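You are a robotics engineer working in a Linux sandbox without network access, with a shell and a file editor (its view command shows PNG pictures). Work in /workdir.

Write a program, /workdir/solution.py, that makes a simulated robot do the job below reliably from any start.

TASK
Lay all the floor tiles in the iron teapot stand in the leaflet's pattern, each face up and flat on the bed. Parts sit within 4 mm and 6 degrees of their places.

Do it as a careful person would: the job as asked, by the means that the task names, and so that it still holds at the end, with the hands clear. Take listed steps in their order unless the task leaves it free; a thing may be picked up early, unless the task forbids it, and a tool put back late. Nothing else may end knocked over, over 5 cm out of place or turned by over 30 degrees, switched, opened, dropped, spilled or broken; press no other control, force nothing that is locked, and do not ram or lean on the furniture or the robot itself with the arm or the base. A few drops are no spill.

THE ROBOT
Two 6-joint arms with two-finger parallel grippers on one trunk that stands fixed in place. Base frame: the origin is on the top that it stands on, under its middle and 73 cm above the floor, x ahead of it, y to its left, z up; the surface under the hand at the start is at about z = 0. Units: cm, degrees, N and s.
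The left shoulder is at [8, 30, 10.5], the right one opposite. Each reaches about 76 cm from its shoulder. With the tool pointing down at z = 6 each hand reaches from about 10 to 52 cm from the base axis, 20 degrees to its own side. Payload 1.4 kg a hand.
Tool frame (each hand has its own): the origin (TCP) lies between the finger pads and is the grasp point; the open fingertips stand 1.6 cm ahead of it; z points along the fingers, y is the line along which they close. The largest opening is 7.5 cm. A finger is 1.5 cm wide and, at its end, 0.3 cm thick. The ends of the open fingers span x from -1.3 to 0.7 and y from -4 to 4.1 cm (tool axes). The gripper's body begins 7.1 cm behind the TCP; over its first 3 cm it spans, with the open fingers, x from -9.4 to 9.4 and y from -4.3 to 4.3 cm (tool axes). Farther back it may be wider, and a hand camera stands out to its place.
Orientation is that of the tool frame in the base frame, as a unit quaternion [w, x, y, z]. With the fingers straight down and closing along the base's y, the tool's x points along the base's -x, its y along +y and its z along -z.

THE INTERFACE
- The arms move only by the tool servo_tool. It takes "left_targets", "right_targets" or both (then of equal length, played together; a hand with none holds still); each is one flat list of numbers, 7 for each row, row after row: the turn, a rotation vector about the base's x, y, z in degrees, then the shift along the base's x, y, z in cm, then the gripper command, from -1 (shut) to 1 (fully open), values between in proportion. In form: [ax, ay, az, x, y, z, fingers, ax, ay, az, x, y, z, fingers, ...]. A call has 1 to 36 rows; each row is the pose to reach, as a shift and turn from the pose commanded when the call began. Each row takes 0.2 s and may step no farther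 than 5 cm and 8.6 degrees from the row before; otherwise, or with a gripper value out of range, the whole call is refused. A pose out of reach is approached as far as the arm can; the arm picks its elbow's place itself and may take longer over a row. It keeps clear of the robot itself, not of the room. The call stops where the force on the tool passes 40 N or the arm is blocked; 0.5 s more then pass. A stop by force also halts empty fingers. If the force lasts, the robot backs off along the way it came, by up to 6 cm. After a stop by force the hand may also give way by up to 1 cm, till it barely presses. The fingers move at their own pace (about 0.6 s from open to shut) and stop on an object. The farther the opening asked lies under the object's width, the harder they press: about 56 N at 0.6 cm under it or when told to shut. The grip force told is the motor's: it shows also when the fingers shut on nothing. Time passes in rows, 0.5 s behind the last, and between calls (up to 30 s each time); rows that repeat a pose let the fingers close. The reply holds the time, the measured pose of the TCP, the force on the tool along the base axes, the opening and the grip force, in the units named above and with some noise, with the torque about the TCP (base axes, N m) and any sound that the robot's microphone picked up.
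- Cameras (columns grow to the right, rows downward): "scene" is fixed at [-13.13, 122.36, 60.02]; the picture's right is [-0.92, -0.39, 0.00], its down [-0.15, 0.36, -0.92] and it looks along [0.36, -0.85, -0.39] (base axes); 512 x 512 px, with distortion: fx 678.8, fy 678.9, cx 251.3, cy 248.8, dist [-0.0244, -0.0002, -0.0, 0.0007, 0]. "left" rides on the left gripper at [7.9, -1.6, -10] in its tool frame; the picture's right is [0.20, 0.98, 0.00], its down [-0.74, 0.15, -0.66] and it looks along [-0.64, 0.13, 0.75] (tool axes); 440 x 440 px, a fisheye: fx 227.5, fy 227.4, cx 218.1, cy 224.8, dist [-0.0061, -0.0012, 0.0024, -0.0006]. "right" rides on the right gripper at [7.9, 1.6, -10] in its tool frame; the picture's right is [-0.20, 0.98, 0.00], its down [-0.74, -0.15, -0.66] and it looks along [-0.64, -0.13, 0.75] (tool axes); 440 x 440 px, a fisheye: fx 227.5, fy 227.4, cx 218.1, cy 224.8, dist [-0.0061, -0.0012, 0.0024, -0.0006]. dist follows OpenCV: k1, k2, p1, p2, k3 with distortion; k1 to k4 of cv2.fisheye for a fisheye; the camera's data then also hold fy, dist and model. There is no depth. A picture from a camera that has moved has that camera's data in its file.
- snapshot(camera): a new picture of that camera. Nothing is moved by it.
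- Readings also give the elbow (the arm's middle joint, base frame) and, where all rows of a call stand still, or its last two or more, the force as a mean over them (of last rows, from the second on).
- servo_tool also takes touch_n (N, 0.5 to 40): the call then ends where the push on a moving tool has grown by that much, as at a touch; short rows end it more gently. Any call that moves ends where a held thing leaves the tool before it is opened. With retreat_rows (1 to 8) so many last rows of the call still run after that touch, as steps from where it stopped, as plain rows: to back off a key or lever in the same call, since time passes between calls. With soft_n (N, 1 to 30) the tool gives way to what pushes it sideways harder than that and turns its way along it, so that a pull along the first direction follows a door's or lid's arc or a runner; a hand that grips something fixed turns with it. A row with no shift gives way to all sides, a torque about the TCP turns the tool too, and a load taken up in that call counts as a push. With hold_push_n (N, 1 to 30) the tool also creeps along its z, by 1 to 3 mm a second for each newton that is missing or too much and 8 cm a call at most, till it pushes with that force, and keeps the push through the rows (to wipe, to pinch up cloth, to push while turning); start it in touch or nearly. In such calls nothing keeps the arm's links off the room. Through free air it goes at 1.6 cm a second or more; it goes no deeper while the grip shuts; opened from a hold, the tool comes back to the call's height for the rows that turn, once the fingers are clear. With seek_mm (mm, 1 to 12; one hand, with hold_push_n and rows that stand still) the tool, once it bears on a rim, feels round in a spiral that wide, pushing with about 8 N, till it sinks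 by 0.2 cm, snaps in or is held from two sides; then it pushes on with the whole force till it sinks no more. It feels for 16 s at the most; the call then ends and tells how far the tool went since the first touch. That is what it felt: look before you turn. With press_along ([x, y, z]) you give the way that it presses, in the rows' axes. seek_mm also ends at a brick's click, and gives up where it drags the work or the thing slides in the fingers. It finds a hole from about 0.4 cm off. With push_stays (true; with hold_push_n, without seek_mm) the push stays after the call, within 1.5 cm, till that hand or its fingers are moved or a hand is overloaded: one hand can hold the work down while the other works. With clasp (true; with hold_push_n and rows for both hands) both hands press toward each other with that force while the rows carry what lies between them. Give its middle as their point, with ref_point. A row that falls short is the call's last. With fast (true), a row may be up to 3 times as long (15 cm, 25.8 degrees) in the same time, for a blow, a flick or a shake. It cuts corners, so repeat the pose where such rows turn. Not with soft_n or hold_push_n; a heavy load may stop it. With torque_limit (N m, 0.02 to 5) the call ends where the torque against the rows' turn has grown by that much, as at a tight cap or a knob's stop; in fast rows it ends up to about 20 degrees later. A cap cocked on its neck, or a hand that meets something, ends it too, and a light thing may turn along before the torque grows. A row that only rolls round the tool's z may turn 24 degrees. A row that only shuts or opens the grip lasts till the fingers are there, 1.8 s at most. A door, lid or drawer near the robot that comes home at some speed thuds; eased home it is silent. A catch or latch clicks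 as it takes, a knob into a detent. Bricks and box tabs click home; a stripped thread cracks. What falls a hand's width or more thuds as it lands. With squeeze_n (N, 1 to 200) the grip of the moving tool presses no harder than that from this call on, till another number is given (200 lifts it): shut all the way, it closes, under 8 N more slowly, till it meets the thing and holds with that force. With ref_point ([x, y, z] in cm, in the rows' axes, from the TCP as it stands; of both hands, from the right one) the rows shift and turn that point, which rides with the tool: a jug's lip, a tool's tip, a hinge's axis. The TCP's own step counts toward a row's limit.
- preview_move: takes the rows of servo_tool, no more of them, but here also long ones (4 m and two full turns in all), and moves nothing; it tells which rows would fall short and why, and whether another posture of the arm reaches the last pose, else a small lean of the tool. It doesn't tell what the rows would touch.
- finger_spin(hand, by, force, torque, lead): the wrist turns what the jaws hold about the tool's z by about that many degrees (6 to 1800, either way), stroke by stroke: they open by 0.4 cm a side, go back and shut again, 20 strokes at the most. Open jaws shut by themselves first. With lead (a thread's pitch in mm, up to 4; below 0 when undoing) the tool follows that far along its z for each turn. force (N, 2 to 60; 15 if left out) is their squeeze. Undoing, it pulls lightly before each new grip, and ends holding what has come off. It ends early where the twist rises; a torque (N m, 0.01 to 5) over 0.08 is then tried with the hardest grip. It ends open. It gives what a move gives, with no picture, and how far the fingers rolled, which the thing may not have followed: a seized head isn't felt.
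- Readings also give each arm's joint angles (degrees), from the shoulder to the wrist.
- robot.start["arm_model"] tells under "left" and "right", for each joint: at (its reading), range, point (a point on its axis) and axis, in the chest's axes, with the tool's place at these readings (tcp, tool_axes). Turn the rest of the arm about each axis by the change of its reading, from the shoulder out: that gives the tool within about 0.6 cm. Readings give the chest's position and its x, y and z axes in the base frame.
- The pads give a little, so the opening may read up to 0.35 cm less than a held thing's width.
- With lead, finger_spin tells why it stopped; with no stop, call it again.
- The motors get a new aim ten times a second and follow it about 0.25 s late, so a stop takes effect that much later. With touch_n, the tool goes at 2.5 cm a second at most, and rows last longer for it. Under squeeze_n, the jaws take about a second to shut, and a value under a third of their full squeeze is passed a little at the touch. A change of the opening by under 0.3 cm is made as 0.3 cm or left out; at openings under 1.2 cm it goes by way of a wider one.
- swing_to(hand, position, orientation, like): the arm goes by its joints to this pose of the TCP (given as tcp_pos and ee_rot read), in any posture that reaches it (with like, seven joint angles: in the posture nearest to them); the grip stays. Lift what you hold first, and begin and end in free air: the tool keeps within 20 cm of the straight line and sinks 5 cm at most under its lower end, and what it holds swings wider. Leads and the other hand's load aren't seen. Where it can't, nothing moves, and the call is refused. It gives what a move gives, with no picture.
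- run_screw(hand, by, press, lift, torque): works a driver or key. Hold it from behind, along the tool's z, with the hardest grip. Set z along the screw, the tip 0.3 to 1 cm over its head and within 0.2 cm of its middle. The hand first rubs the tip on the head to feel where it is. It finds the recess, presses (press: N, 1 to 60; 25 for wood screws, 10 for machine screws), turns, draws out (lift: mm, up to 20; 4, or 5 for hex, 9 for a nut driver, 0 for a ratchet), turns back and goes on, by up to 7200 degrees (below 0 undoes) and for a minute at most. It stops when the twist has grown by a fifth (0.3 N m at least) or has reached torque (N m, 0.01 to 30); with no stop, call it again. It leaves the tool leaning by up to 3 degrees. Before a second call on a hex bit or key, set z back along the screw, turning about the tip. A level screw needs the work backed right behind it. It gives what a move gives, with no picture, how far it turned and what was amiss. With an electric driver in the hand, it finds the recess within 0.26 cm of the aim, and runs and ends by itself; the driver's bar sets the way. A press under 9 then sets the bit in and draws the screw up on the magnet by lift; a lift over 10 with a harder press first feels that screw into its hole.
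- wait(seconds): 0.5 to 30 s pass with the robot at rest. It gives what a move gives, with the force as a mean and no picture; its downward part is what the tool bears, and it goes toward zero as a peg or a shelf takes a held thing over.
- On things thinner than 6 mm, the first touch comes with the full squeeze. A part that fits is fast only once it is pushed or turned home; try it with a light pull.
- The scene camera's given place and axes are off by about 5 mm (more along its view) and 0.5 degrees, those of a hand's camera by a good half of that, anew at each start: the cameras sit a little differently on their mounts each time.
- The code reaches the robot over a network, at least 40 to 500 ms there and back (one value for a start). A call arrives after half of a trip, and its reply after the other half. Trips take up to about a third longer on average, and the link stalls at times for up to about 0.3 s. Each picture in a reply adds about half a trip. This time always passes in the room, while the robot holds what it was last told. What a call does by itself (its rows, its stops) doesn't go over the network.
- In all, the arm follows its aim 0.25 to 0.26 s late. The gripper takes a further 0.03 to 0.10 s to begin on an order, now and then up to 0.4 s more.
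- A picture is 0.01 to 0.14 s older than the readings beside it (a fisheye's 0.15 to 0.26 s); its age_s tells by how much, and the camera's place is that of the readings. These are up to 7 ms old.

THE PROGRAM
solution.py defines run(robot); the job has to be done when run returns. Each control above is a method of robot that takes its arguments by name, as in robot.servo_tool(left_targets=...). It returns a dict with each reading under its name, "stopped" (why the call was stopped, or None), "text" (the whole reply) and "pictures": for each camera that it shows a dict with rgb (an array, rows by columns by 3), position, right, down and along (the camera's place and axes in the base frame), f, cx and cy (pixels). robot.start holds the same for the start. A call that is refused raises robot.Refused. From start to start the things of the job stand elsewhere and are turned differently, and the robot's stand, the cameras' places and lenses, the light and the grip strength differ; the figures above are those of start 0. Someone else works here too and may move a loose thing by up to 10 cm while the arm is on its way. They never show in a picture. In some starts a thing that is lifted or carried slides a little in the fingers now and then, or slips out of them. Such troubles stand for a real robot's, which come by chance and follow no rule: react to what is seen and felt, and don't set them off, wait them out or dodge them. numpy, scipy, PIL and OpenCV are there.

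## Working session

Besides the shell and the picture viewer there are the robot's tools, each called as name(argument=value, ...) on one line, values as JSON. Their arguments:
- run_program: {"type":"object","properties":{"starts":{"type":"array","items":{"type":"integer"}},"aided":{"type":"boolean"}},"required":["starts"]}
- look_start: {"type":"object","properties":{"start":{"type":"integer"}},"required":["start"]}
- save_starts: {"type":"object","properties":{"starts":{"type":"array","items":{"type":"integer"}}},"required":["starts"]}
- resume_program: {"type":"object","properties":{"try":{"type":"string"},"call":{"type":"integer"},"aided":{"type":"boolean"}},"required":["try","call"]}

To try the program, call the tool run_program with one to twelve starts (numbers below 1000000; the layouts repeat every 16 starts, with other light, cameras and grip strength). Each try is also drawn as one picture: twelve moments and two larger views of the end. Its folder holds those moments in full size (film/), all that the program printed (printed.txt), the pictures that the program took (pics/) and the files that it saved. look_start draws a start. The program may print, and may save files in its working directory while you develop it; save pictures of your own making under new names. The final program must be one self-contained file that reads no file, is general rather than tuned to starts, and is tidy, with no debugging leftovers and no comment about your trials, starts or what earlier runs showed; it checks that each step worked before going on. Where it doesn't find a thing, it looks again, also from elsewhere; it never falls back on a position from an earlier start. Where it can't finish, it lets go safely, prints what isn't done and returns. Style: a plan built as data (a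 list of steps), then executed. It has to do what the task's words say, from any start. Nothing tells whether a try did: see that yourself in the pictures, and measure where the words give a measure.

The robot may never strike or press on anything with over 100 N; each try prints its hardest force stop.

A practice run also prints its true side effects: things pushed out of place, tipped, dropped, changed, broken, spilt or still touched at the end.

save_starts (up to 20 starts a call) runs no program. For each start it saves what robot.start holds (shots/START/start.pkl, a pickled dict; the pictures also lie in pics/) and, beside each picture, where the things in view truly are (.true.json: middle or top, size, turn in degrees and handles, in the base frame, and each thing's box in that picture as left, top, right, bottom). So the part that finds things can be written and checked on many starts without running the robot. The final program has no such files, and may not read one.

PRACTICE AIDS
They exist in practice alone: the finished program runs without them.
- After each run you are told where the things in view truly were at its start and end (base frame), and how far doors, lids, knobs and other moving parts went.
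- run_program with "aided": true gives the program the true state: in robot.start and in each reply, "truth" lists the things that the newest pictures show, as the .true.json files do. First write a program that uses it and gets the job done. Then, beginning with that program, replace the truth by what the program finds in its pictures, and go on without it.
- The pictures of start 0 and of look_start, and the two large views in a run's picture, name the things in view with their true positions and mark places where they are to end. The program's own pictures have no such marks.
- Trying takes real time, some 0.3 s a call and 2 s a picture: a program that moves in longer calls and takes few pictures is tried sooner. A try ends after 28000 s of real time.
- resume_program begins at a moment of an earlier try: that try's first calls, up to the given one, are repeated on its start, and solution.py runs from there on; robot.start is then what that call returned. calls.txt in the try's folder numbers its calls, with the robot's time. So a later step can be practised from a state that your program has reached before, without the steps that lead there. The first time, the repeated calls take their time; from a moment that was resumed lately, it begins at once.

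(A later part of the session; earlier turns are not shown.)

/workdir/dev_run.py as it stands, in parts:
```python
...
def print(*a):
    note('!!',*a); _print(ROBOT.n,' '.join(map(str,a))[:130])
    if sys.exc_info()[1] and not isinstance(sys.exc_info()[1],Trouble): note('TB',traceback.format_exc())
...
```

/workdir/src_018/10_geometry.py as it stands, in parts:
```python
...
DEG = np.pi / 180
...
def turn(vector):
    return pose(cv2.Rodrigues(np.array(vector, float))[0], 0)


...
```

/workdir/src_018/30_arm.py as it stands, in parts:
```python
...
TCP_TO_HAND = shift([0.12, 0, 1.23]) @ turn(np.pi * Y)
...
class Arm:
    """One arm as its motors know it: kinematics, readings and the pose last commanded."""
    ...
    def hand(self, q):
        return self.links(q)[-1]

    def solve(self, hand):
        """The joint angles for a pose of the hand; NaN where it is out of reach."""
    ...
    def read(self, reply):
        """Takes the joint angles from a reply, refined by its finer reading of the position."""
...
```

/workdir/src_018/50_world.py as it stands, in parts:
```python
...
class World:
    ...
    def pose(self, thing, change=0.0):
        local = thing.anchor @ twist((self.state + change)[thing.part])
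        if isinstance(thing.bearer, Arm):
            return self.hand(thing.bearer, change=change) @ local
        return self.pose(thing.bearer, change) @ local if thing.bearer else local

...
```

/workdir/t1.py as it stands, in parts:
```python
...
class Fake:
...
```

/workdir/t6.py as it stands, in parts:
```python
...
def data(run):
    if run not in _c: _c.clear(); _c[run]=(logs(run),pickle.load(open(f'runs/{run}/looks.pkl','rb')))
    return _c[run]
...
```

```bash
cd /workdir && cat src/80_skills.py src/90_plan.py; cat dev_log.py dev_run.py
```

```text
# ------------------------------------------------------------------------------------ the work

SQUEEZE = 15  # N
FEELING = 0.13 * np.array([0 * X, X, -X, Y, -Y])
# Postures close to an arm's foot, to look from before anything is known:
# the first joint's angle, the fingertips' height, the hand's tilt and its roll.
FIRST_LOOKS = [(-90, 14, 0, 0), (-35, 14, 0, 0), (20, 14, 0, 0), (75, 14, 0, 0), (60, 22, 35, 0),
               (20, 22, 35, 0), (-15, 22, 35, 0), (-50, 22, 35, 0), (-45, 12, 0, -100), (50, 12, 0, 100)]


class Worker:
    """The steps of the job. Each one checks its result and raises Trouble if that is wrong."""

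    def __init__(self, robot):
        self.world = World(robot, [Arm(robot, "left", 1), Arm(robot, "right", -1)])
        self.mover = Mover(self.world)
        self.choose = Chooser(self.world, self.mover)
        self.surveys = 0

    # Finding things

    def survey(self):
        """Looks all round from both arms, and learns their errors and where things are."""
        world, mover, views = self.world, self.mover, []
        askew, self.surveys = 12 * ((self.surveys + 1) % 3 - 1), self.surveys + 1

        def go(arm, q):
            mover.follow(arm, mover.sweep(arm, arm.commanded(), q))
        for arm in world.arms:
            if world.stand:
                mover.park(arm)
            go(arm, arm.posture(arm.joints[0], 17, 14))
            mover.settle(arm, arm.commanded(), 0.2, 0.3)
        for arm in world.arms:
            for heading, up, tilt, roll in FIRST_LOOKS:
                go(arm, arm.posture(heading * DEG, 17, up, tilt * DEG, (roll + askew) * DEG))
                views.append(world.picture(arm))
            go(arm, arm.parked)
        world.learn(views)
        self.count_tiles()

    def looks(self, point, count):
        """Pictures of a point, each from another side."""
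        for arm, hand in islice(self.choose.viewpoints(point), count):
            try:
                self.mover.travel(arm, hand)
            except NoWay:
                continue
            if arm.grip < OPEN and not self.world.held(arm):
                arm.set_fingers(OPEN)
            yield self.world.look(arm)

    def confirm(self, tile):
        """Looks at a tile from close by, and forgets it if it isn't there."""
        point = self.world.pose(tile)[:3, 3] + THICK * Z
        for view in self.looks(point, 4 if tile.bearer else 2):
            if tile.seen_in is view or tile not in self.world.things:
                return
        self.world.forget(tile)

    def find_stand(self):
        world = self.world
        if not any(map(world.shows_stand, self.looks(world.pose(world.stand)[:3, 3], 20))):
            raise Trouble("the stand isn't to be seen")

    def count_tiles(self, lost_at=None):
        """Makes sure of doubtful tiles, and looks for the missing ones, at last all round the stand."""
        world, stand = self.world, self.world.pose(self.world.stand)
        places = [(apply(stand @ level(0, 0, n * np.pi / 4), out * X), 1)
                  for out in (22, 40) for n in range(8)]
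        places = places if lost_at is None else [(lost_at, 6), *places]
        views = (view for place in places for view in self.looks(*place))
        while True:
            for tile in sorted(world.tiles, key=lambda tile: (tile.trust > 2, -tile.nearest)):
                if world.is_doubtful(tile):
                    self.confirm(tile)
            if not world.missing():
                break
            if not next(views, None):
                raise Trouble("not found: " + ", ".join(kind.name for kind in world.missing()))
        if not world.counted:
            world.counted = True
            self.choose.note_table()

    # Fetching

    def gather(self):
        """Brings the tiles that lie beyond an upright grip's reach nearer, the nearest first."""
        world, choose = self.world, self.choose

        def distance(tile):
            return choose.reach_of(world.pose(tile))
        for _ in range(50):
            far = sorted((tile for tile in world.loose()
                          if distance(tile) > 42 and not choose.grips_on(tile)), key=distance)
            if not far:
                return
            if far[0].nearest > CLOSE_UP + 8:
                self.confirm(far[0])
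                far[0].nearest = CLOSE_UP
            else:
                self.make_handy(far, PATTERN)
            self.count_tiles(world.pose(far[0])[:3, 3])
        raise Trouble("some tiles are still out of reach")

    def make_handy(self, tiles, slots):
        """Moves one of the tiles to where it is better placed for one of the slots."""
        for tile in tiles:
            takes = self.choose.grips_on(tile, SLANTED)
            wanted = {grip: cost for slot in slots if slot.kind is tile.kind
                      for grip, cost in self.choose.grips_in(slot).items()}
            carry = self.choose.aside(tile, takes, wanted) or self.choose.aside(tile, takes)
            if carry:
                self.take(tile, carry.take)
                return self.set_aside(carry)
        for tile in tiles:
            push = self.choose.push(tile)
            if push:
                return self.push(push)
        self.confirm(tiles[0])
        raise Trouble(f"no hand can get at a {tiles[0].kind.name}")

    def arrive(self, arm, hand, tile):
        """Travels to over a pose and makes sure of the tile there; tells how far off that lies."""
        world, expected = self.world, self.world.pose(tile)
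        self.mover.travel(arm, above(arm, hand))
        if world.look(arm) is not tile.seen_in:
            tile.trust = 1
            raise Trouble(f"a {tile.kind.name} isn't to be seen where it lay")
        if not is_near(world.pose(tile), expected, 1.0, 10):
            raise Trouble(f"a {tile.kind.name} doesn't lie as it was last seen")
        return shift((world.pose(tile) - expected)[:3, 3])

    def push(self, push):
        """Draws the shut fingertips along the table, and a tile before them."""
        world, mover, arm, tile = self.world, self.mover, push.arm, push.tile
        arm.set_fingers(0, squeeze_n=SQUEEZE)
        start = self.arrive(arm, push.start, tile) @ push.start
        press = 0.2 + 1.4 * np.sin(tilt_of(start)) ** 4
        way = [mover.reach(arm, shift(part * push.stroke) @ start)
               for part in np.linspace(0.05, 1, 24) ** 1.5]
        mover.alight(arm, start)
        mover.trail(arm, [q + mover.by_shoulder(arm, q, press) for q in way])
        mover.lift_off(arm)
        tile.failures.clear()
        pushed = shift(push.stroke - RUN_UP * unit(push.stroke)) @ world.pose(tile)
        world.put(tile, level(*flatten(pushed)), doubts(1.5, 0.005, 0.02, 20))
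        self.confirm(tile)

    def take(self, tile, grip):
        """Pinches a tile by its upper edge, measures how it sits in the fingers and lifts it."""
        world, mover, arm, width = self.world, self.mover, grip.arm, width_of(tile.kind)
        tile.failures[grip] += 1
        arm.grip = OPEN
        self.arrive(arm, world.pose(tile) @ grip.pose(), tile)
        slack = self.choose.slack(grip, tile.kind, world.pose(tile), mover.gauge(arm, [tile]))
        if not slack:
            raise Trouble(f"no room for the fingers at a {tile.kind.name}")
        arm.set_fingers(width + slack)
        if grip.tilt in UPRIGHT:
            mover.settle(arm, mover.reach(arm, world.pose(tile) @ grip.pose()), 0.16, 0.09)
        else:
            mover.alight(arm, world.pose(tile) @ grip.pose())
        arm.set_fingers(0, squeeze_n=SQUEEZE)
        world.loosen(tile, doubts(0.12, 0, 0, 1.5))
        if abs(arm.opening - width) > 0.3 or world.look(arm) is not tile.seen_in:
            raise Trouble(f"the fingers missed a {tile.kind.name}")
        world.put(tile, world.pose(tile), doubts(0.02, 0.02, 0.3, 0.3), arm)
        mover.lift_off(arm)
        tile.failures.clear()

    def hand_for(self, tile, goal):
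        """The pose of the hand that puts the held tile at the goal."""
        return goal @ inv(self.world.pose(tile)) @ self.world.hand(tile.bearer)

    def let_go(self, tile, bearer=None):
        """Leaves the held tile on the table or in the stand, and looks how it lies."""
        world, arm = self.world, tile.bearer
        lying = level(*flatten(world.pose(tile)), BED if bearer else 0.0)
        world.put(tile, lying, doubts(0.15, 0.01, 0.05, 2), bearer)
        arm.set_fingers(arm.opening + 0.7)
        self.mover.lift_off(arm)
        arm.set_fingers(OPEN)
        if world.look(arm) is not tile.seen_in:
            self.confirm(tile)
        if tile not in world.things:
            raise Trouble(f"a {tile.kind.name} doesn't lie where it was set down")

    def set_aside(self, carry):
        tile, arm = carry.tile, carry.take.arm
        self.mover.travel(arm, above(arm, carry.goal @ carry.leave.pose()))
        self.world.look(arm)
        if not self.choose.is_free(placed(tile.kind.outline, carry.goal), tile, 0.5):
            raise Trouble(f"the spot for a {tile.kind.name} is taken")
        self.mover.alight(arm, self.hand_for(tile, tile.kind.turned_like(carry.goal, self.world.pose(tile))))
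        self.let_go(tile)

    # Laying

    def lay(self, slot):
        """Puts a tile into the slot unless one is there, and sets it right."""
        world = self.world
        if not world.tile_in(slot):
            self.make_room(slot)
            self.bring(slot)
        for _ in range(3):
            if not world.lies_right(slot, 0.33, 4.5):
                self.nudge(slot)
        if not world.lies_right(slot, 0.4, 6):
            raise Trouble(f"the {slot} doesn't lie right")

    def make_room(self, slot):
        """Pushes back the laid tiles that crowd a slot."""
        for other in PATTERN:
            tile, entry = self.world.tile_in(other), placed(slot.kind.outline, self.choose.way_in(slot))
            if tile and gap(entry, self.world.outline(tile)) < 0.05:
                self.nudge(other)

    def bring(self, slot):
        world, kind = self.world, slot.kind
        for _ in range(8):
            if kind in world.missing():
                raise Trouble(f"a {kind.name} has gone from its place")
            carry = self.choose.into(slot, world.loose(kind))
            if carry:
                break
            self.make_handy(world.loose(kind), [slot])
        else:
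            raise Trouble(f"no grip brings a {kind.name} into its place")
        tile, arm = carry.tile, carry.take.arm
        self.take(tile, carry.take)
        self.mover.travel(arm, above(arm, world.pose(world.stand) @ slot.pose @ carry.leave.pose()))
        self.check_hold(tile)
        self.insert(tile, slot)
        self.centre(tile, slot)
        self.let_go(tile, world.stand)

    def check_hold(self, tile):
        """Looks at the tile in the fingers and at the stand under it."""
        world = self.world
        view = world.look(tile.bearer)
        slip = world.state[tile.part]
        if tile.seen_in is not view or norm(slip[:3]) > 0.35 or norm(slip[3:]) > 4 * DEG:
            raise Trouble(f"a {tile.kind.name} has slipped in the fingers")
        if not world.shows_stand(view):
            raise Trouble("the stand isn't where it was")

    def hover(self, tile, goal, height):
        """Settles the held tile where the shoulder alone will lower it to its goal."""
        mover, arm = self.mover, tile.bearer

        def posture():
            low = mover.reach(arm, self.hand_for(tile, goal()))
            return low - mover.by_shoulder(arm, low, height)
        for _ in range(3):
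            mover.settle(arm, posture(), 0.05, 0.2)
            self.check_hold(tile)
            miss = untwist(inv(arm.hand(posture())) @ arm.hand(arm.joints))
            if max(norm(miss[:2]), abs(miss[5]) * tile.kind.radius) < 0.07:
                return

    def insert(self, tile, slot):
        """Lowers the held tile into its slot, feeling round for the way in if it catches."""
        world, mover, arm = self.world, self.mover, tile.bearer
        height = BED + THICK + 0.65 - slot.mouth

        def mouth():
            return slot.kind.turned_like(self.choose.way_in(slot), world.pose(tile))
        self.hover(tile, mouth, height)
        mover.sink(arm, height + 0.3)
        for offset in FEELING:
            if self.depth_in(tile, slot) > 0.25:
                break
            mover.unload(arm)
            self.check_hold(tile)
            mover.slide(arm, world.pose(tile), mouth() @ shift(offset))
            mover.sink(arm, 0.5)
        world.stir()
        self.check_hold(tile)
        if self.depth_in(tile, slot) < 0.2 or apart(world.pose(tile), mouth()) > 1:
            raise Trouble("it doesn't go in")

    def depth_in(self, tile, slot):
        """How far the highest corner of the held tile's underside is below the slot's mouth."""
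        return slot.mouth - apply(self.world.pose(tile), raised(tile.kind.outline, 0))[:, 2].max()

    def centre(self, tile, slot):
        """Slides the held tile, just clear of what bore it, to its exact place."""
        world, mover, arm = self.world, self.mover, tile.bearer
        mover.unload(arm)
        for _ in range(2):
            mover.slide(arm, world.pose(tile), world.goal(tile, slot.aim))
            self.check_hold(tile)
            if apart(world.pose(tile), world.goal(tile, slot.aim)) < 0.09:
                break
        if self.depth_in(tile, slot) < 0.1:
            mover.sink(arm, 0.2)
        if self.depth_in(tile, slot) < 0.1:
            raise Trouble("it doesn't go in")
        world.stir()

    def nudge(self, slot):
        """Pushes a laid tile toward its place with the shut fingertips, if they find room."""
        world, mover, tile = self.world, self.mover, self.world.tile_in(slot)
        push = tile and self.choose.nudge(tile, world.goal(tile, slot.aim))
        if push:
            arm = push.arm
            arm.set_fingers(0, squeeze_n=SQUEEZE)
            start = self.arrive(arm, push.start, tile) @ push.start
            q = mover.reach(arm, start)
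            mover.settle(arm, q - mover.by_shoulder(arm, q, 1.7), 0.07, 0.3)
            mover.sink(arm, 1.7)
            mover.unload(arm)
            mover.slide(arm, world.hand(arm), level(*flatten(shift(push.stroke) @ push.start)))
            mover.lift_off(arm)
            arm.set_fingers(OPEN)
            world.stir()
            world.loosen(tile, doubts(0.2, 0, 0, 3))
            if world.look(arm) is not tile.seen_in:
                self.confirm(tile)

    def inspect(self):
        """Looks at every tile in the stand once more, and sets right what isn't."""
        last_seen = {tile: tile.seen_in for tile in self.world.laid}
        for tile, view in last_seen.items():
            if tile.seen_in is view:
                self.confirm(tile)
        for slot in PATTERN:
            self.lay(slot)

    # After trouble

    def recover(self):
        """Frees the hands, finds the stand and the tiles again and picks up those that have fallen."""
        world = self.world
        if world.counted:
            busy = max(world.arms, key=lambda arm: norm(arm.joints - arm.parked))
            lost_at = world.hand(busy)[:3, 3] * [1, 1, 0] + THICK * Z
            self.raise_hands()
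            self.find_stand()
            self.empty_hands()
            self.count_tiles(lost_at)
            for tile in world.loose():
                if world.pose(tile)[2, 3] > 0.15:
                    self.make_handy([tile], PATTERN)

    def raise_hands(self):
        for arm in self.world.arms:
            tile = self.world.held(arm)
            if tile:
                arm.set_fingers(0)
                if arm.opening < 1:
                    self.world.forget(tile)
            elif arm.opening > arm.grip + 0.5:
                arm.set_fingers(arm.opening + 0.7)
            self.mover.rise(arm)

    def empty_hands(self):
        for arm in self.world.arms:
            tile = self.world.held(arm)
            if tile:
                hand = self.hand_for(tile, np.eye(4))
                grip = Grip(arm, round(flatten(hand)[2] / (90 * DEG)) % 4 * 90,
                            round(np.arcsin(hand[2, 0]) / DEG))
                carry = self.choose.aside(tile, {grip: 0})
                if carry:
                    self.set_aside(carry)
                else:
                    self.mover.sink(arm, 2)
                    self.let_go(tile)

    def clear_hands(self):
        self.raise_hands()
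        self.empty_hands()
        for arm in self.world.arms:
            self.mover.park(arm)


# ------------------------------------------------------------------------------------ the plan

@dataclass
class Step:
    what: str
    action: object
    arguments: tuple = ()
    tries: int = 10


PLAN = [
    Step("find the stand, the leaflet and the tiles", Worker.survey, tries=3),
    Step("fetch the far tiles", Worker.gather, tries=20),
    *(Step(f"lay the {slot}", Worker.lay, (slot,)) for slot in PATTERN),
    Step("check the whole pattern", Worker.inspect, tries=4),
]
LAST_STEP = Step("take the hands away", Worker.clear_hands, tries=3)


def carry_out(worker, step):
    for attempt in range(step.tries):
        worker.choose.setbacks = attempt
        try:
            if attempt and step is not LAST_STEP:
                worker.recover()
            step.action(worker, *step.arguments)
            return True
        except Exception as trouble:  # whatever it is, the hands have to end up safe
            print(f"{step.what}: {trouble}")
    return False


def run(robot):
    worker = Worker(robot)
    for number, step in enumerate(PLAN):
        if not carry_out(worker, step):
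            print("Not done:", "; ".join(left.what for left in PLAN[number:]))
            break
    if not carry_out(worker, LAST_STEP):
        print("Not done:", LAST_STEP.what)
import pickle, time, copy
class Logged:
    def __init__(s,r): s.r=r; s.start=r.start; s.Refused=r.Refused; s.log=[('start',{},r.start,None)]; s.n=0; s.t0=time.time()
    def __getattr__(s,name):
        def f(**kw):
            s.n+=1
            try: rep=getattr(s.r,name)(**kw)
            except s.Refused as e: s.log.append((name,kw,{'text':'REFUSED '+str(e)},None)); raise
            s.log.append((name,kw,rep,None)); s.last=rep; return rep
        return f
    def save(s): pickle.dump(s.log,open('log.pkl','wb')); pickle.dump(LOOKS,open('looks.pkl','wb'))
LOOKS={}
_look=World.look
def _logged_look(w,arm):
    ref=lambda b: b.name if isinstance(b,Arm) else w.things.index(b) if b in w.things else None
    LOOKS[w.robot.n+1]=dict(state=w.state.copy(),spread=w.spread.copy(),leaflet=w.leaflet,arm=arm.name,last=[w.last_joints[a] for a in w.arms],
        arms=[(a.joints,a.aim,a.opening,a.grip) for a in w.arms],things=[(t.kind.name,t.part,ref(t.bearer),t.anchor,t.trust,t.nearest) for t in w.things])
    return _look(w,arm)
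World.look=_logged_look
import traceback,sys
np.set_printoptions(precision=2,suppress=True,linewidth=200)
def six(T): return untwist(T)/[1,1,1,DEG,DEG,DEG]
TRACE=[]
_print=print
def note(*a): TRACE.append(f'{ROBOT.n:4d} '+' '.join(str(x) for x in a))
def print(*a):
    note('!!',*a); _print(ROBOT.n,' '.join(map(str,a))[:130])
    if sys.exc_info()[1] and not isinstance(sys.exc_info()[1],Trouble): note('TB',traceback.format_exc())
def _desc(w,t): return f'{t.kind.name} {flatten(w.pose(t))/[1,1,DEG]}'
def _err(w,t,F=None):
    S=inv(w.pose(w.stand))@(w.pose(t) if F is None else F); s=min([s for s in PATTERN if s.kind is t.kind],key=lambda s:apart(s.pose,S))
    return np.r_[(S-s.aim)[:3,3],tilt_of(S)/DEG,wrap(flatten(inv(s.pose)@S)[2],t.kind.period)/DEG]
def _hook(cls,name,before=None,after=None):
    f=getattr(cls,name)
    def g(s,*a,**k):
        if before: note(name,before(s,*a))
        r=f(s,*a,**k)
        if after: note('  '+name,after(s,r,*a))
        return r
    setattr(cls,name,g)
_hook(Worker,'take',lambda s,t,g:f'{_desc(s.world,t)} {g.arm.name} {g.degrees} {g.tilt}',lambda s,r,t,g:f'{six(g.pose()@inv(s.hand_for(t,np.eye(4))))} open {g.arm.opening}')
_hook(Worker,'push',lambda s,p:f'{_desc(s.world,p.tile)} {p.arm.name} tilt {tilt_of(p.start)/DEG:.0f} {p.stroke}')
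_hook(Worker,'set_aside',lambda s,c:flatten(c.goal)/[1,1,DEG])
_hook(Worker,'confirm',lambda s,t:_desc(s.world,t),lambda s,r,t:_desc(s.world,t) if t in s.world.things else 'GONE')
_hook(Worker,'check_hold',None,lambda s,r,t:f'{_err(s.world,t)} slip {s.world.state[t.part]/[1,1,1,DEG,DEG,DEG]}')
_hook(Worker,'let_go',None,lambda s,r,t,b=None:f'{_err(s.world,t) if b else ""}')
_in=lambda s,q: _err(s.world,s.world.tile_in(q)) if s.world.tile_in(q) else None
_hook(Worker,'nudge',lambda s,q:f'{q.kind.name} {_in(s,q)}',lambda s,r,q:_in(s,q))
def _held(m,a): return [f'{_err(m.world,t)} lag {(a.commanded()-a.joints)/DEG}' for t in m.world.tiles if t.bearer is a]
for _n in ('slide','sink','unload'): _hook(Mover,_n,None,lambda s,r,a,*b:_held(s,a))
_hook(Worker,'hover',None,lambda s,r,t,g,h:f'goal {_err(s.world,t,g())}')
_hook(Worker,'inspect',None,lambda s,r:' '.join('%.1f,%.1f,%.1f'%tuple(_in(s,q)[[0,1,4]]*[10,10,1]) for q in PATTERN))
_hook(World,'learn',None,lambda s,r,v:f'{len(s.things)} leaflet {s.leaflet_score:.2f} '+'; '.join(_desc(s,t)+str(t.trust) for t in s.things))
_run=run
def run(robot):
    global ROBOT
    ROBOT=Logged(robot)
    try: _run(ROBOT)
    finally:
        _print('real',round(time.time()-ROBOT.t0),'cpu',round(time.process_time())); open('trace.txt','w').write('\n'.join(TRACE)+'\n'); ROBOT.save()
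```

```bash
cd /workdir && cat t6.py t7.py a16.py tr.py crops.py; ls runs/018_start50; python tr.py 018/50 | head -40
```

```text
# restore world before look n
from t1 import *
import pickle
KINDS={k.name:k for k in (STAND,*TILES)}
_c={}
def data(run):
    if run not in _c: _c.clear(); _c[run]=(logs(run),pickle.load(open(f'runs/{run}/looks.pkl','rb')))
    return _c[run]
def restore(run,n):
    L,K=data(run); d=K[n]; k=Worker(Fake(L[0][2])); w=k.world
    w.state,w.spread,w.leaflet=d['state'].copy(),d['spread'].copy(),d['leaflet']
    for a,s,l in zip(w.arms,d['arms'],d['last']): a.joints,a.aim,a.opening,a.grip=s; w.last_joints[a]=l
    w.things=[Thing(KINDS[t[0]],t[1],None,t[3],t[4],None,t[5]) for t in d['things']]
    A={a.name:a for a in w.arms}
    for t,s in zip(w.things,d['things']): t.bearer=A[s[2]] if s[2] in A else None if s[2] is None else w.things[s[2]]
    a=A[d['arm']]; v=View(a,w.lenses[a],L[n][2]['pictures'][a.name]['rgb']); k.choose.note_table(); w.counted=True
    return k,w,v
def moves(run):
    "per servo call: n, arm name, commanded joints, measured joints"
    L=data(run)[0]; r=Fake(L[0][2]); arms=[Arm(r,'left',1),Arm(r,'right',-1)]; out={}
    for n,(name,kw,rep,_) in enumerate(L):
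        for a in arms:
            k=a.name+'_targets'
            if k in kw and 'stopped' in rep:
                row=np.array(kw[k][-7:]); t=a.aim@inv(TCP_TO_HAND); a.read(rep)
                a.aim=pose(turn(row[:3]*DEG)[:3,:3]@t[:3,:3],t[:3,3]+row[3:6])@TCP_TO_HAND
                out[n]=(a,a.commanded(),a.joints,rep)
                if rep['stopped'] or 'out of reach' in rep['text']: a.aim=a.hand(a.joints)
    return out
# debug the fits of looks:  t7.py RUN:kindprefix:n ...
from t6 import *
_fit=View.fit
def fit(s,edges,start,spread,*a,**k):
    r=_fit(s,edges,start,spread,*a,**k)
    kind=[q for q in KINDS.values() if q.edges is edges]
    if kind and kind[0].name.startswith(PRE) and norm(start[:3,3])<MAXD:
        print('  fit',(s.camera@start)[:3,3],None if r is None else f'sup {r.support:.2f} doubt {r.doubt:.1f} {untwist(inv(start)@r.pose)/[1,1,1,DEG,DEG,DEG]} tone {sample(s.tone,s.lens.project(apply(r.pose,kind[0].top))).mean(0)} d {norm(r.pose[:3,3]):.0f}',end='')
    return r
View.fit=fit; MAXD=float(os.environ.get('D',36))
_m=World.sight
def m(s,view,thing,*a,**k):
    near=norm((s.pose(thing)-view.camera)[:3,3])<MAXD; r=_m(s,view,thing,*a,**k)
    if thing.kind.name.startswith(PRE) and near: print('   ->',r)
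    return r
World.sight=m
ims=[]; box=eval(os.environ.get('B','(100,520,230,650)'))
for a in sys.argv[1:]:
    run,PRE,n=a.split(':'); n=int(n); run=run.replace('/','_start')
    k,w,v=restore(run,n); print(a,'grain %.1f'%v.grain); w.study(v)
    ims+=[im[box[0]:box[1],box[2]:box[3]] for im in ([cv2.resize(v.rgb.astype(np.uint8),None,fx=2,fy=2,interpolation=cv2.INTER_CUBIC)] if os.environ.get('RAW') else [])+[overlay(w,v,2)]]
sheet(ims,'v/a.png',min(4,len(ims)),float(os.environ.get('S',.9)))
from t6 import *
def show(run,lo,hi):
    M=moves(run); L,K=data(run)
    for n in range(lo,hi):
        if n in M:
            a,c,q,rep=M[n]; print(n,len(L[n][1][a.name+'_targets'])//7,'cmd',a.hand(c)[:3,3],'at',a.hand(q)[:3,3],'lag',(c-q)/DEG,rep[a.name+'_gripper_width'],(q/DEG).round() if n==hi-1 else '')
        elif n in K:
            k,w,v=restore(run,n); h0=w.hand(v.arm); w.study(v); print(n,'look hand z',h0[2,3].round(2),w.hand(v.arm)[2,3].round(2))
if __name__=='__main__':
    for s in sys.argv[1:]:
        r,lo,hi=s.split(':'); print(s); show(r.replace('/','_start'),int(lo),int(hi))
# compact trace: one line per tile
import sys,re
for run in sys.argv[1:]:
    out=''
    for l in open(f'runs/{run.replace("/","_start")}/trace.txt'):
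        if not l[:4].strip().isdigit(): out+='\n'+l.rstrip()[:150] if 'solution' in l or not l.startswith(' ') else ''; continue
        n,w=l.split()[:2]; v=[float(x) for x in re.findall(r'-?\d+\.\d*',l)]
        f=lambda k=3: ','.join(f'{10*x:.1f}' if i<2 else f'{10*x:.0f}' for i,x in enumerate(v[:k]))
        if l[5:9]=='take': out+=f'\n{n} {l.split()[2][:5]} {" ".join(l.split()[-3:])[0]}{l.split()[-1]}:'; ins=False
        elif w=='check_hold': slip=v[5:]; out+=' SLIP'+str(slip) if max(map(abs,slip[:3]))>.1 or max(map(abs,slip[3:]))>1.5 else ''; last=f()
        elif w=='hover': out+=f' goal {f(2)}'; ins=True
        elif w in('sink','unload','slide') and v and ins: out+=f' {w[:2]} {f()}'
        elif w=='let_go': out+=f' | {last} => {f(2)} {v[4]:.1f}' if v else ' ok'
        elif w=='push': out+=f'\n{n} push {l.split()[2][:5]} {v[0]:.0f},{v[1]:.0f} t{l.split("tilt")[1].split()[0]} {v[-3]:.0f},{v[-2]:.0f}'
        elif w=='confirm' and l[5]==' ': out+=f' [c {l.split()[2][:5]} '+(f'{v[0]:.1f},{v[1]:.1f}]' if v else ']')
        elif w in('!!','nudge'): out+=f' [{n} {" ".join(l.split(":",1)[-1].split()[(w=="nudge"):])[:90]}]'
        elif w=='inspect': out+='\n'+l.strip()
    print(run,out)
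from lib0 import *; import sys
def crops(run,lo,hi,cols=8,box=(90,300,110,330),sc=.85):
    L=logs(run); ims=[]
    for i,l in enumerate(L):
        if lo<=i<=hi:
            for t in l[2]['text'].split('\n'):
                if any(k in t for k in ('reach','leant','stopped','sound','REFUSED','heard')): print(i,t[:250])
            if l[0]=='snapshot':
                im=l[2]['pictures'][l[1]['camera']]['rgb'][box[0]:box[1],box[2]:box[3]].copy(); cv2.putText(im,str(i),(2,12),0,.4,(255,0,0)); ims.append(im)
    sheet(ims,'v/a.png',cols,sc)
if __name__=='__main__': crops(sys.argv[1],*map(eval,sys.argv[2:]))
calls.txt
film
film.png
log.pkl
looks.pkl
pics
printed.txt
solution.py
trace.txt
018/50  [c blue 69.4,35.1] [c large 48.9,59.6] [c blue 69.4,35.1]
60 large l25: ok
87 small l-25: ok
115 push blue 69,35 t45 -5,0 [c blue 65.2,34.8]
132 blue l35: ok
160 push red 77,42 t62 -5,-2 [164 a pose is out of the left arm's reach]
169 push red 77,41 t64 -5,-2 [173 a red flower isn't to be seen where it lay] [175 the left arm stopped: stopped in row 20 (left hand): the arm was blocked; the commanded po] [177 the left arm stopped: it fell short] [179 the left arm stopped: it fell short] [181 the left arm stopped: it fell short] [183 the left arm stopped: it fell short] [185 the left arm stopped: it fell short] [187 the left arm stopped: it fell short] [189 the left arm stopped: it fell short] [191 the left arm stopped: it fell short] [193 the left arm stopped: it fell short] [195 the left arm stopped: it fell short] [197 the left arm stopped: it fell short] [199 the left arm stopped: it fell short] [201 the left arm stopped: it fell short] [203 the left arm stopped: it fell short] [205 the left arm stopped: it fell short] [207 the left arm stopped: it fell short] [209 the left arm stopped: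 it fell short] [209 fetch the far tiles; lay the long border at (0, 4.7); lay the long border at (0, -4.7); la] [211 the left arm stopped: it fell short] [213 the left arm stopped: it fell short] [215 the left arm stopped: it fell short] [215 take the hands away]
```

```bash
cd /workdir && python a16.py 018/50:158:182; python - <<'E'
from t6 import *
L,K=data('018_start50')
for n in (163,172,174,175,176,177,179): print(n,L[n][0],L[n][2]['text'][:900].replace('\n',' | ')); print()
E
```

```text
018/50:158:182
163 servo_tool t: 320.4 | left_tcp_pos: [78.65, 44.01, 9.65] | left_ee_rot: [-0.44, 0.618, -0.571, 0.313] | left_wrist_force: [-3.9, -1.1, 0.0] | left_mean force: [-5.79, -1.46, -0.48] | left_wrist_torque: [0.06, 0.0, 0.01] | left_gripper_width: 0.0 | left_grasp_force: 25.2 | left_joint angles: [-14.9, 73.5, 0.0, 25.5, 15.7, 87.3, 81.4] | left_elbow: [32.4, 37.01, 18.0] | right_tcp_pos: [12.56, -41.25, 13.23] | right_ee_rot: [0.004, 0.502, 0.865, -0.007] | right_wrist_force: [1.4, -0.9, 2.2] | right_mean force: [1.68, -1.52, 1.72] | right_wrist_torque: [-0.01, -0.02, -0.03] | right_gripper_width: 7.5 | right_grasp_force: 0.1 | right_joint angles: [-59.4, -22.3, 0.0, 120.7, 80.8, 90.5, 0.9] | right_elbow: [1.92, -23.1, 34.89] | left joints allow a turn about the tool's z of: [0.0, -30.0] | chest position: [0.01, 0.0, 10.5] | chest axes: [[1.0, 0.0, 0.0], [0.0, 1.0, 0.0], [0.0, 0.0, 1.0]]

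172 servo_tool t: 340.0 | left_tcp_pos: [78.85, 43.12, 11.26] | left_ee_rot: [-0.45, 0.608, -0.568, 0.323] | left_wrist_force: [-1.0, -1.4, 1.4] | left_mean force: [-1.67, -0.03, 1.71] | left_wrist_torque: [0.02, 0.1, 0.05] | left_gripper_width: 0.0 | left_grasp_force: 0.0 | left_joint angles: [-14.2, 84.9, 0.0, -0.1, 28.0, 87.3, 81.5] | left_elbow: [33.4, 36.9, 12.89] | right_tcp_pos: [12.56, -41.25, 13.23] | right_ee_rot: [0.004, 0.502, 0.865, -0.007] | right_wrist_force: [1.9, -1.8, 1.4] | right_mean force: [2.35, -1.35, 1.58] | right_wrist_torque: [-0.04, 0.02, -0.04] | right_gripper_width: 7.5 | right_grasp_force: 0.0 | right_joint angles: [-59.4, -22.3, 0.0, 120.7, 80.8, 90.5, 0.9] | right_elbow: [1.92, -23.1, 34.89] | left joints allow a turn about the tool's z of: [20.0, -30.0] | chest position: [0.01, 0.0, 10.5] | chest axes: [[1.0, 0.0, 0.0], [0.0, 1.0, 0.0], [0.0, 0.0, 1.0]]

174 preview_move every row is in reach

175 servo_tool t: 345.8 | left_tcp_pos: [55.1, 12.34, 6.65] | left_ee_rot: [0.149, 0.156, 0.976, -0.032] | left_wrist_force: [-0.2, 0.7, 0.5] | left_mean force: [3.82, -1.7, 2.21] | left_wrist_torque: [0.02, -0.01, -0.02] | left_gripper_width: 0.0 | left_grasp_force: 0.0 | left_joint angles: [19.5, 72.4, 0.0, 1.9, 88.2, 89.4, 1.4] | left_elbow: [31.59, 20.91, 18.49] | right_tcp_pos: [12.6, -41.27, 13.22] | right_ee_rot: [0.005, 0.502, 0.865, -0.008] | right_wrist_force: [0.3, -0.4, -0.4] | right_mean force: [1.9, -1.73, 1.75] | right_wrist_torque: [-0.04, 0.02, -0.03] | right_gripper_width: 7.5 | right_grasp_force: 0.0 | right_joint angles: [-59.3, -22.3, 0.0, 120.7, 80.7, 90.5, 1.0] | right_elbow: [1.92, -23.1, 34.89] | left joints allow a turn about the tool's z of: [0.0, 0.0] | chest position: [0.01, 0.0, 10.5] | chest axes: [[1.0, 0.0, 0.0], [0.0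, 1.0, 0.0], [0.0, 0.0, 1.0]] | stops so far: 1 | stopped in row 20 (left hand): the arm was blocke

176 preview_move left hand would fall short: row 2, 3, 4, 5, 6, 7, 8, 9, 10, 11, 12, 13 (row 2: joint 3, 4 at its end (1 is at the shoulder); short by 0.9 cm and 1.0 degrees; another posture of the arm reaches the last pose)

177 servo_tool t: 346.7 | left_tcp_pos: [55.1, 12.34, 6.65] | left_ee_rot: [0.149, 0.156, 0.976, -0.032] | left_wrist_force: [0.5, -0.4, 0.4] | left_wrist_torque: [0.01, 0.01, 0.0] | left_gripper_width: 0.0 | left_grasp_force: 0.0 | left_joint angles: [19.5, 72.4, 0.0, 1.9, 88.2, 89.4, 1.4] | left_elbow: [31.59, 20.91, 18.49] | left hand out of reach, approached as far as the arm can: row 1 (row 1: joint 3, 4 at its end (1 is at the shoulder); short by 3.1 cm and 5.0 degrees) | right_tcp_pos: [12.6, -41.27, 13.22] | right_ee_rot: [0.005, 0.502, 0.865, -0.008] | right_wrist_force: [0.4, 0.6, -0.1] | right_wrist_torque: [-0.02, 0.01, -0.01] | right_gripper_width: 7.5 | right_grasp_force: 0.2 | right_joint angles: [-59.3, -22.3, 0.0, 120.7, 80.7, 90.5, 1.0] | right_elbow: [1.92, -23.1, 34.89] | left joints allow a turn about the tool's z of: [0.0, 0.0] | chest position: [0.01, 0.0, 10.5] | chest axes: [[1.0, 0.0, 0.0], [0.0, 1.0, 0.0], [0.0, 0.

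179 servo_tool t: 347.6 | left_tcp_pos: [55.1, 12.34, 6.65] | left_ee_rot: [0.149, 0.156, 0.976, -0.032] | left_wrist_force: [0.4, -0.4, 0.5] | left_wrist_torque: [-0.02, 0.0, 0.0] | left_gripper_width: 0.0 | left_grasp_force: 0.0 | left_joint angles: [19.5, 72.4, 0.0, 1.9, 88.2, 89.4, 1.4] | left_elbow: [31.59, 20.91, 18.49] | left hand out of reach, approached as far as the arm can: row 1 (row 1: joint 3, 4 at its end (1 is at the shoulder); short by 3.0 cm and 5.0 degrees) | right_tcp_pos: [12.6, -41.27, 13.22] | right_ee_rot: [0.005, 0.502, 0.865, -0.008] | right_wrist_force: [0.0, -0.5, -0.7] | right_wrist_torque: [0.02, -0.01, -0.04] | right_gripper_width: 7.5 | right_grasp_force: 0.1 | right_joint angles: [-59.3, -22.3, 0.0, 120.7, 80.7, 90.5, 1.0] | right_elbow: [1.92, -23.1, 34.89] | left joints allow a turn about the tool's z of: [0.0, 0.0] | chest position: [0.01, 0.0, 10.5] | chest axes: [[1.0, 0.0, 0.0], [0.0, 1.0, 0.0], [0.0, 0
Traceback (most recent call last):
  File "/workdir/a16.py", line 11, in <module>
    r,lo,hi=s.split(':'); print(s); show(r.replace('/','_start'),int(lo),int(hi))
                                    ~~~~^^^^^^^^^^^^^^^^^^^^^^^^^^^^^^^^^^^^^^^^^
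  File "/workdir/a16.py", line 3, in show
    M=moves(run); L,K=data(run)
  File "/workdir/t6.py", line 25, in moves
    row=np.array(kw[k][-7:]); t=a.aim@inv(TCP_TO_HAND); a.read(rep)
                                                        ~~~~~~^^^^^
  File "/workdir/sol.py", line 366, in read
    q = np.delete(reply[f"{self.name}_joint angles"], 2) * DEG
                  ~~~~~^^^^^^^^^^^^^^^^^^^^^^^^^^^^^
KeyError: 'left_joint angles'
```

View /workdir/runs/018_start50/film.png

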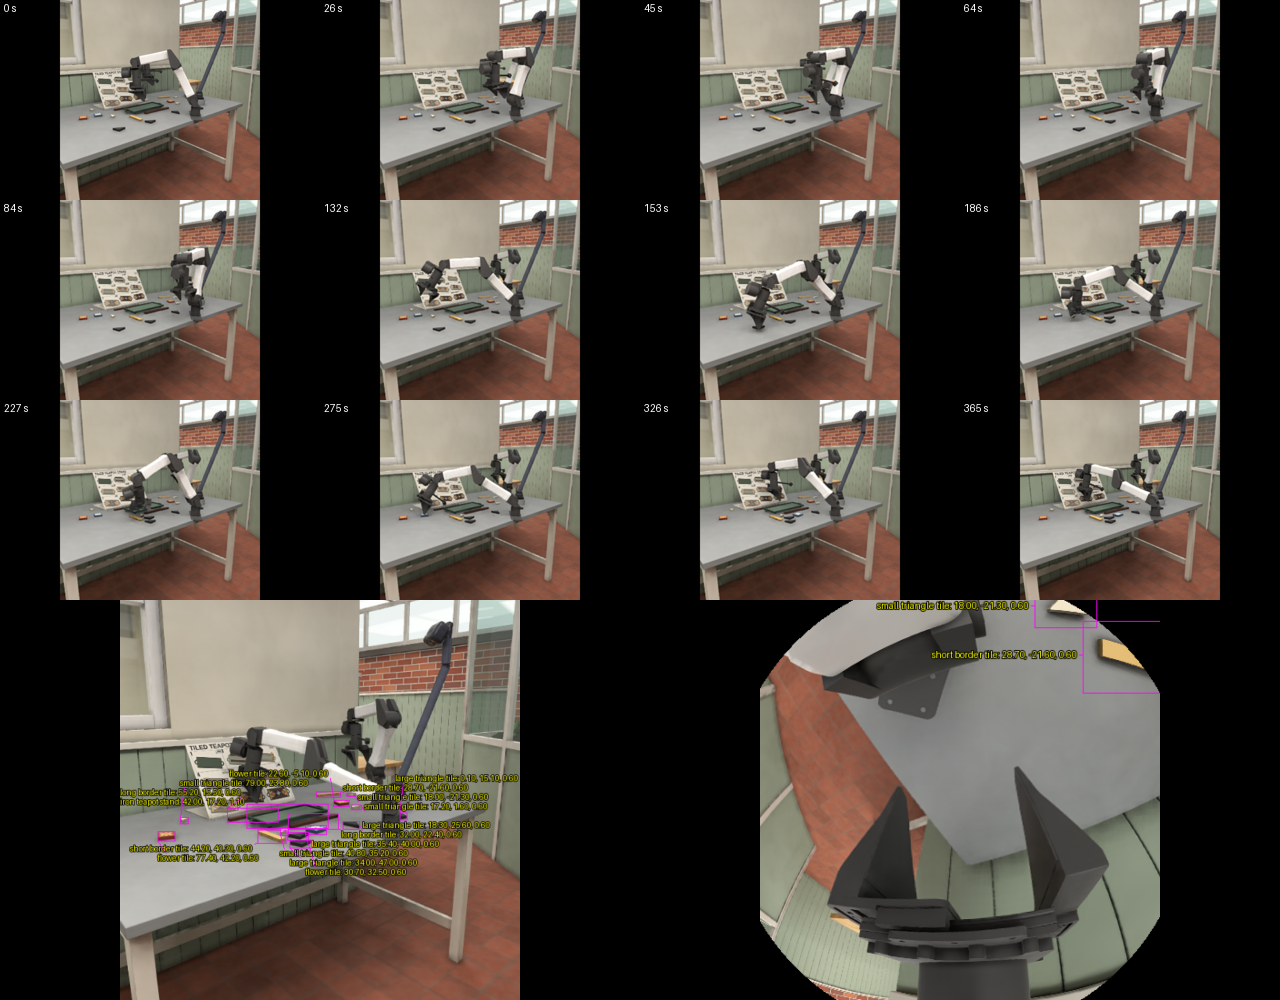

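```bash
cd /workdir && sed -i "s/if k in kw and 'stopped' in rep:/if k in kw and name=='servo_tool' and 'stopped' in rep:/" t6.py && python a16.py 018/50:158:176
```

```text
018/50:158:176
158 2 cmd [30.86 32.63  5.97] at [30.61 32.58  5.49] lag [-0.23 -0.31 -0.74  0.32 -0.07 -0.22] 7.5 
159 look hand z 4.99 4.98
161 2 cmd [30.86 32.63  5.97] at [30.56 32.61  5.5 ] lag [-0.2  -0.23 -0.77  0.22 -0.08 -0.12] 0.0 
163 18 cmd [79.7  43.49  8.55] at [79.75 44.12  9.12] lag [ 0.35 -0.46  1.74 -0.57 -0.44  0.66] 0.0 
164 look hand z 7.74 7.5
166 21 cmd [44.98 15.91  7.31] at [45.25 15.73  6.4 ] lag [ 0.24 -1.47  0.37  0.59  0.63 -0.64] 0.0 
167 2 cmd [44.98 15.91  7.31] at [45.12 15.88  6.43] lag [ 0.29 -1.46  0.38  0.19  0.51 -0.34] 7.45 
168 look hand z 6.09 6.14
170 2 cmd [44.98 15.91  7.31] at [45.11 15.89  6.43] lag [ 0.29 -1.46  0.37  0.18  0.51 -0.24] 0.0 
172 20 cmd [80.02 43.28  8.65] at [79.97 43.22 10.77] lag [ -0.16 -12.98  31.09 -17.56  -0.54   0.74] 0.0 
173 look hand z 9.19 9.22
175 20 cmd [44.92 15.95  7.23] at [55.32 12.24  5.44] lag [  0.58 -29.78  53.06  -7.86   0.82  -2.47] 0.0 [19. 72.  2. 88. 89.  1.]
```

```bash
cd /workdir && cat > rows.py <<'E'
# per-row commanded joints of a call: rows.py 018/50:172
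from t6 import *
def rows(run,want):
    L=data(run)[0]; r=Fake(L[0][2]); arms=[Arm(r,'left',1),Arm(r,'right',-1)]
    for n,(name,kw,rep,_) in enumerate(L):
        for a in arms:
            k=a.name+'_targets'
            if k in kw and name=='servo_tool' and 'stopped' in rep:
                t=a.aim@inv(TCP_TO_HAND); H=[pose(turn(row[:3]*DEG)[:3,:3]@t[:3,:3],t[:3,3]+row[3:6])@TCP_TO_HAND for row in np.reshape(kw[k],(-1,7))]
                a.read(rep); a.aim=H[-1]
                if n==want: return a,H,rep
                if rep['stopped'] or 'out of reach' in rep['text']: a.aim=a.hand(a.joints)
if __name__=='__main__':
  for s in sys.argv[1:]:
    r,n=s.split(':'); a,H,rep=rows(r.replace('/','_start'),int(n))
    for i,h in enumerate(H): print(i+1,h[:3,3],(a.solve(h)/DEG).round())
    print('at',(a.joints/DEG).round(1),[t for t in rep['text'].split('\n') if any(k in t for k in ('reach','stopped','leant'))])
E
python rows.py 018/50:172; python tr.py 018/57 | cut -c1-420 | grep -n "!!\|\[[0-9]" | cut -c1-100; grep '!!' runs/018_start57/trace.txt | cut -c1-220
```

```text
1 [47.15 16.12  7.38] [18. 44. 51. 79. 90.  3.]
2 [49.36 16.44  7.45] [17. 46. 48. 77. 90.  7.]
3 [51.6  16.89  7.51] [15. 48. 44. 76. 90. 12.]
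4 [53.85 17.47  7.58] [13. 50. 40. 74. 90. 16.]
5 [56.11 18.18  7.65] [11. 52. 37. 72. 89. 20.]
6 [58.36 19.03  7.72] [10. 55. 33. 70. 89. 24.]
7 [60.59 20.02  7.79] [ 8. 57. 30. 68. 89. 29.]
8 [63.2  21.4   7.87] [ 6. 59. 26. 65. 89. 34.]
9 [65.73 22.98  7.95] [ 4. 62. 23. 62. 89. 39.]
10 [68.14 24.76  8.03] [ 1. 64. 21. 58. 88. 44.]
11 [70.42 26.73  8.11] [-1. 66. 21. 53. 88. 49.]
12 [72.52 28.88  8.2 ] [-3. 66. 22. 47. 88. 54.]
13 [74.43 31.21  8.28] [-5. 67. 24. 40. 88. 59.]
14 [76.12 33.68  8.36] [-7. 68. 26. 34. 87. 64.]
15 [77.57 36.3   8.44] [-9. 69. 28. 27. 87. 69.]
16 [78.76 39.02  8.52] [-11.  70.  29.  20.  87.  75.]
17 [79.67 41.84  8.61] [-13.  71.  31.  14.  87.  80.]
18 [80.02 43.28  8.65] [-14.  72.  31.  10.  87.  82.]
19 [80.02 43.28  8.65] [-14.  72.  31.  10.  87.  82.]
20 [80.02 43.28  8.65] [-14.  72.  31.  10.  87.  82.]
at [-14.2  84.9  -0.1  28.   87.3  81.5] []
2:58 long r0: SLIP[0.1, 0.01, -0.13, -0.25, 0.59, -0.28] SLIP[0.1, 0.01, -0.16, -0.47, 0.43, -0.23] 
9:310 small l35: [317 the left arm stopped: it fell short]
10:326 small l35: [333 the left arm stopped: it fell short]
11:339 small l43: [343 the left arm stopped: stopped in row 32 (left hand): the arm was blocked (arm
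12:349 small l43: [357 the left arm stopped: it fell short]
16:472 push small 14,-27 t35 2,2 [475 the left arm stopped: it fell short]
17:481 push small 14,-27 t35 2,2 [486 the left arm stopped: it fell short]
18:492 push small 14,-27 t35 2,2 [497 the left arm stopped: it fell short]
19:503 push small 14,-27 t35 2,2 [508 the left arm stopped: it fell short]
20:514 push small 14,-27 t35 2,2 [519 the left arm stopped: it fell short]
24:618 red l0: [631 the left arm stopped: stopped in row 11 (left hand): the force on the tool passe
28:741 red r0: SLIP[0.03, 0.0, -0.14, 0.06, -3.61, -0.03] SLIP[0.04, 0.0, -0.15, 0.07, -3.64, -0.01]
30:833 large r0: goal 0.3,1.5 si 1.0,4.2,5 un 1.1,2.7,7 sl -0.1,0.4,7 sl 0.3,0.1,7 | 0.7,-0.0,7 => 1
32:938 large r12: goal -1.9,2.0 si -2.3,3.9,7 un -2.1,1.5,9 sl 0.0,-0.2,9 | -0.5,-0.1,8 => -1.0,-0.4
34:1045 blue r0: goal -1.4,-0.3 si 0.3,1.5,7 un -1.1,0.0,10 sl -0.0,-0.1,10 | 0.4,-0.0,10 => 0.6,1.5
 317 !! lay the small triangle at (-9.885, 2.685): the left arm stopped: it fell short
 333 !! lay the small triangle at (-9.885, 2.685): the left arm stopped: it fell short
 343 !! lay the small triangle at (-9.885, 2.685): the left arm stopped: stopped in row 32 (left hand): the arm was blocked (arm near the robot's body); the commanded pose is now the measured one
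 357 !! lay the small triangle at (-9.885, 2.685): the left arm stopped: it fell short
 475 !! lay the small triangle at (-9.885, -2.685): the left arm stopped: it fell short
 486 !! lay the small triangle at (-9.885, -2.685): the left arm stopped: it fell short
 497 !! lay the small triangle at (-9.885, -2.685): the left arm stopped: it fell short
 508 !! lay the small triangle at (-9.885, -2.685): the left arm stopped: it fell short
 519 !! lay the small triangle at (-9.885, -2.685): the left arm stopped: it fell short
 631 !! lay the red flower at (7.2, 0): the left arm stopped: stopped in row 11 (left hand): the force on the tool passed its limit at 40 N (the readings are from after the stop); the commanded pose is now the measured o
1088 !! check the whole pattern: the short border at (-11.9, 0) doesn't lie right
```

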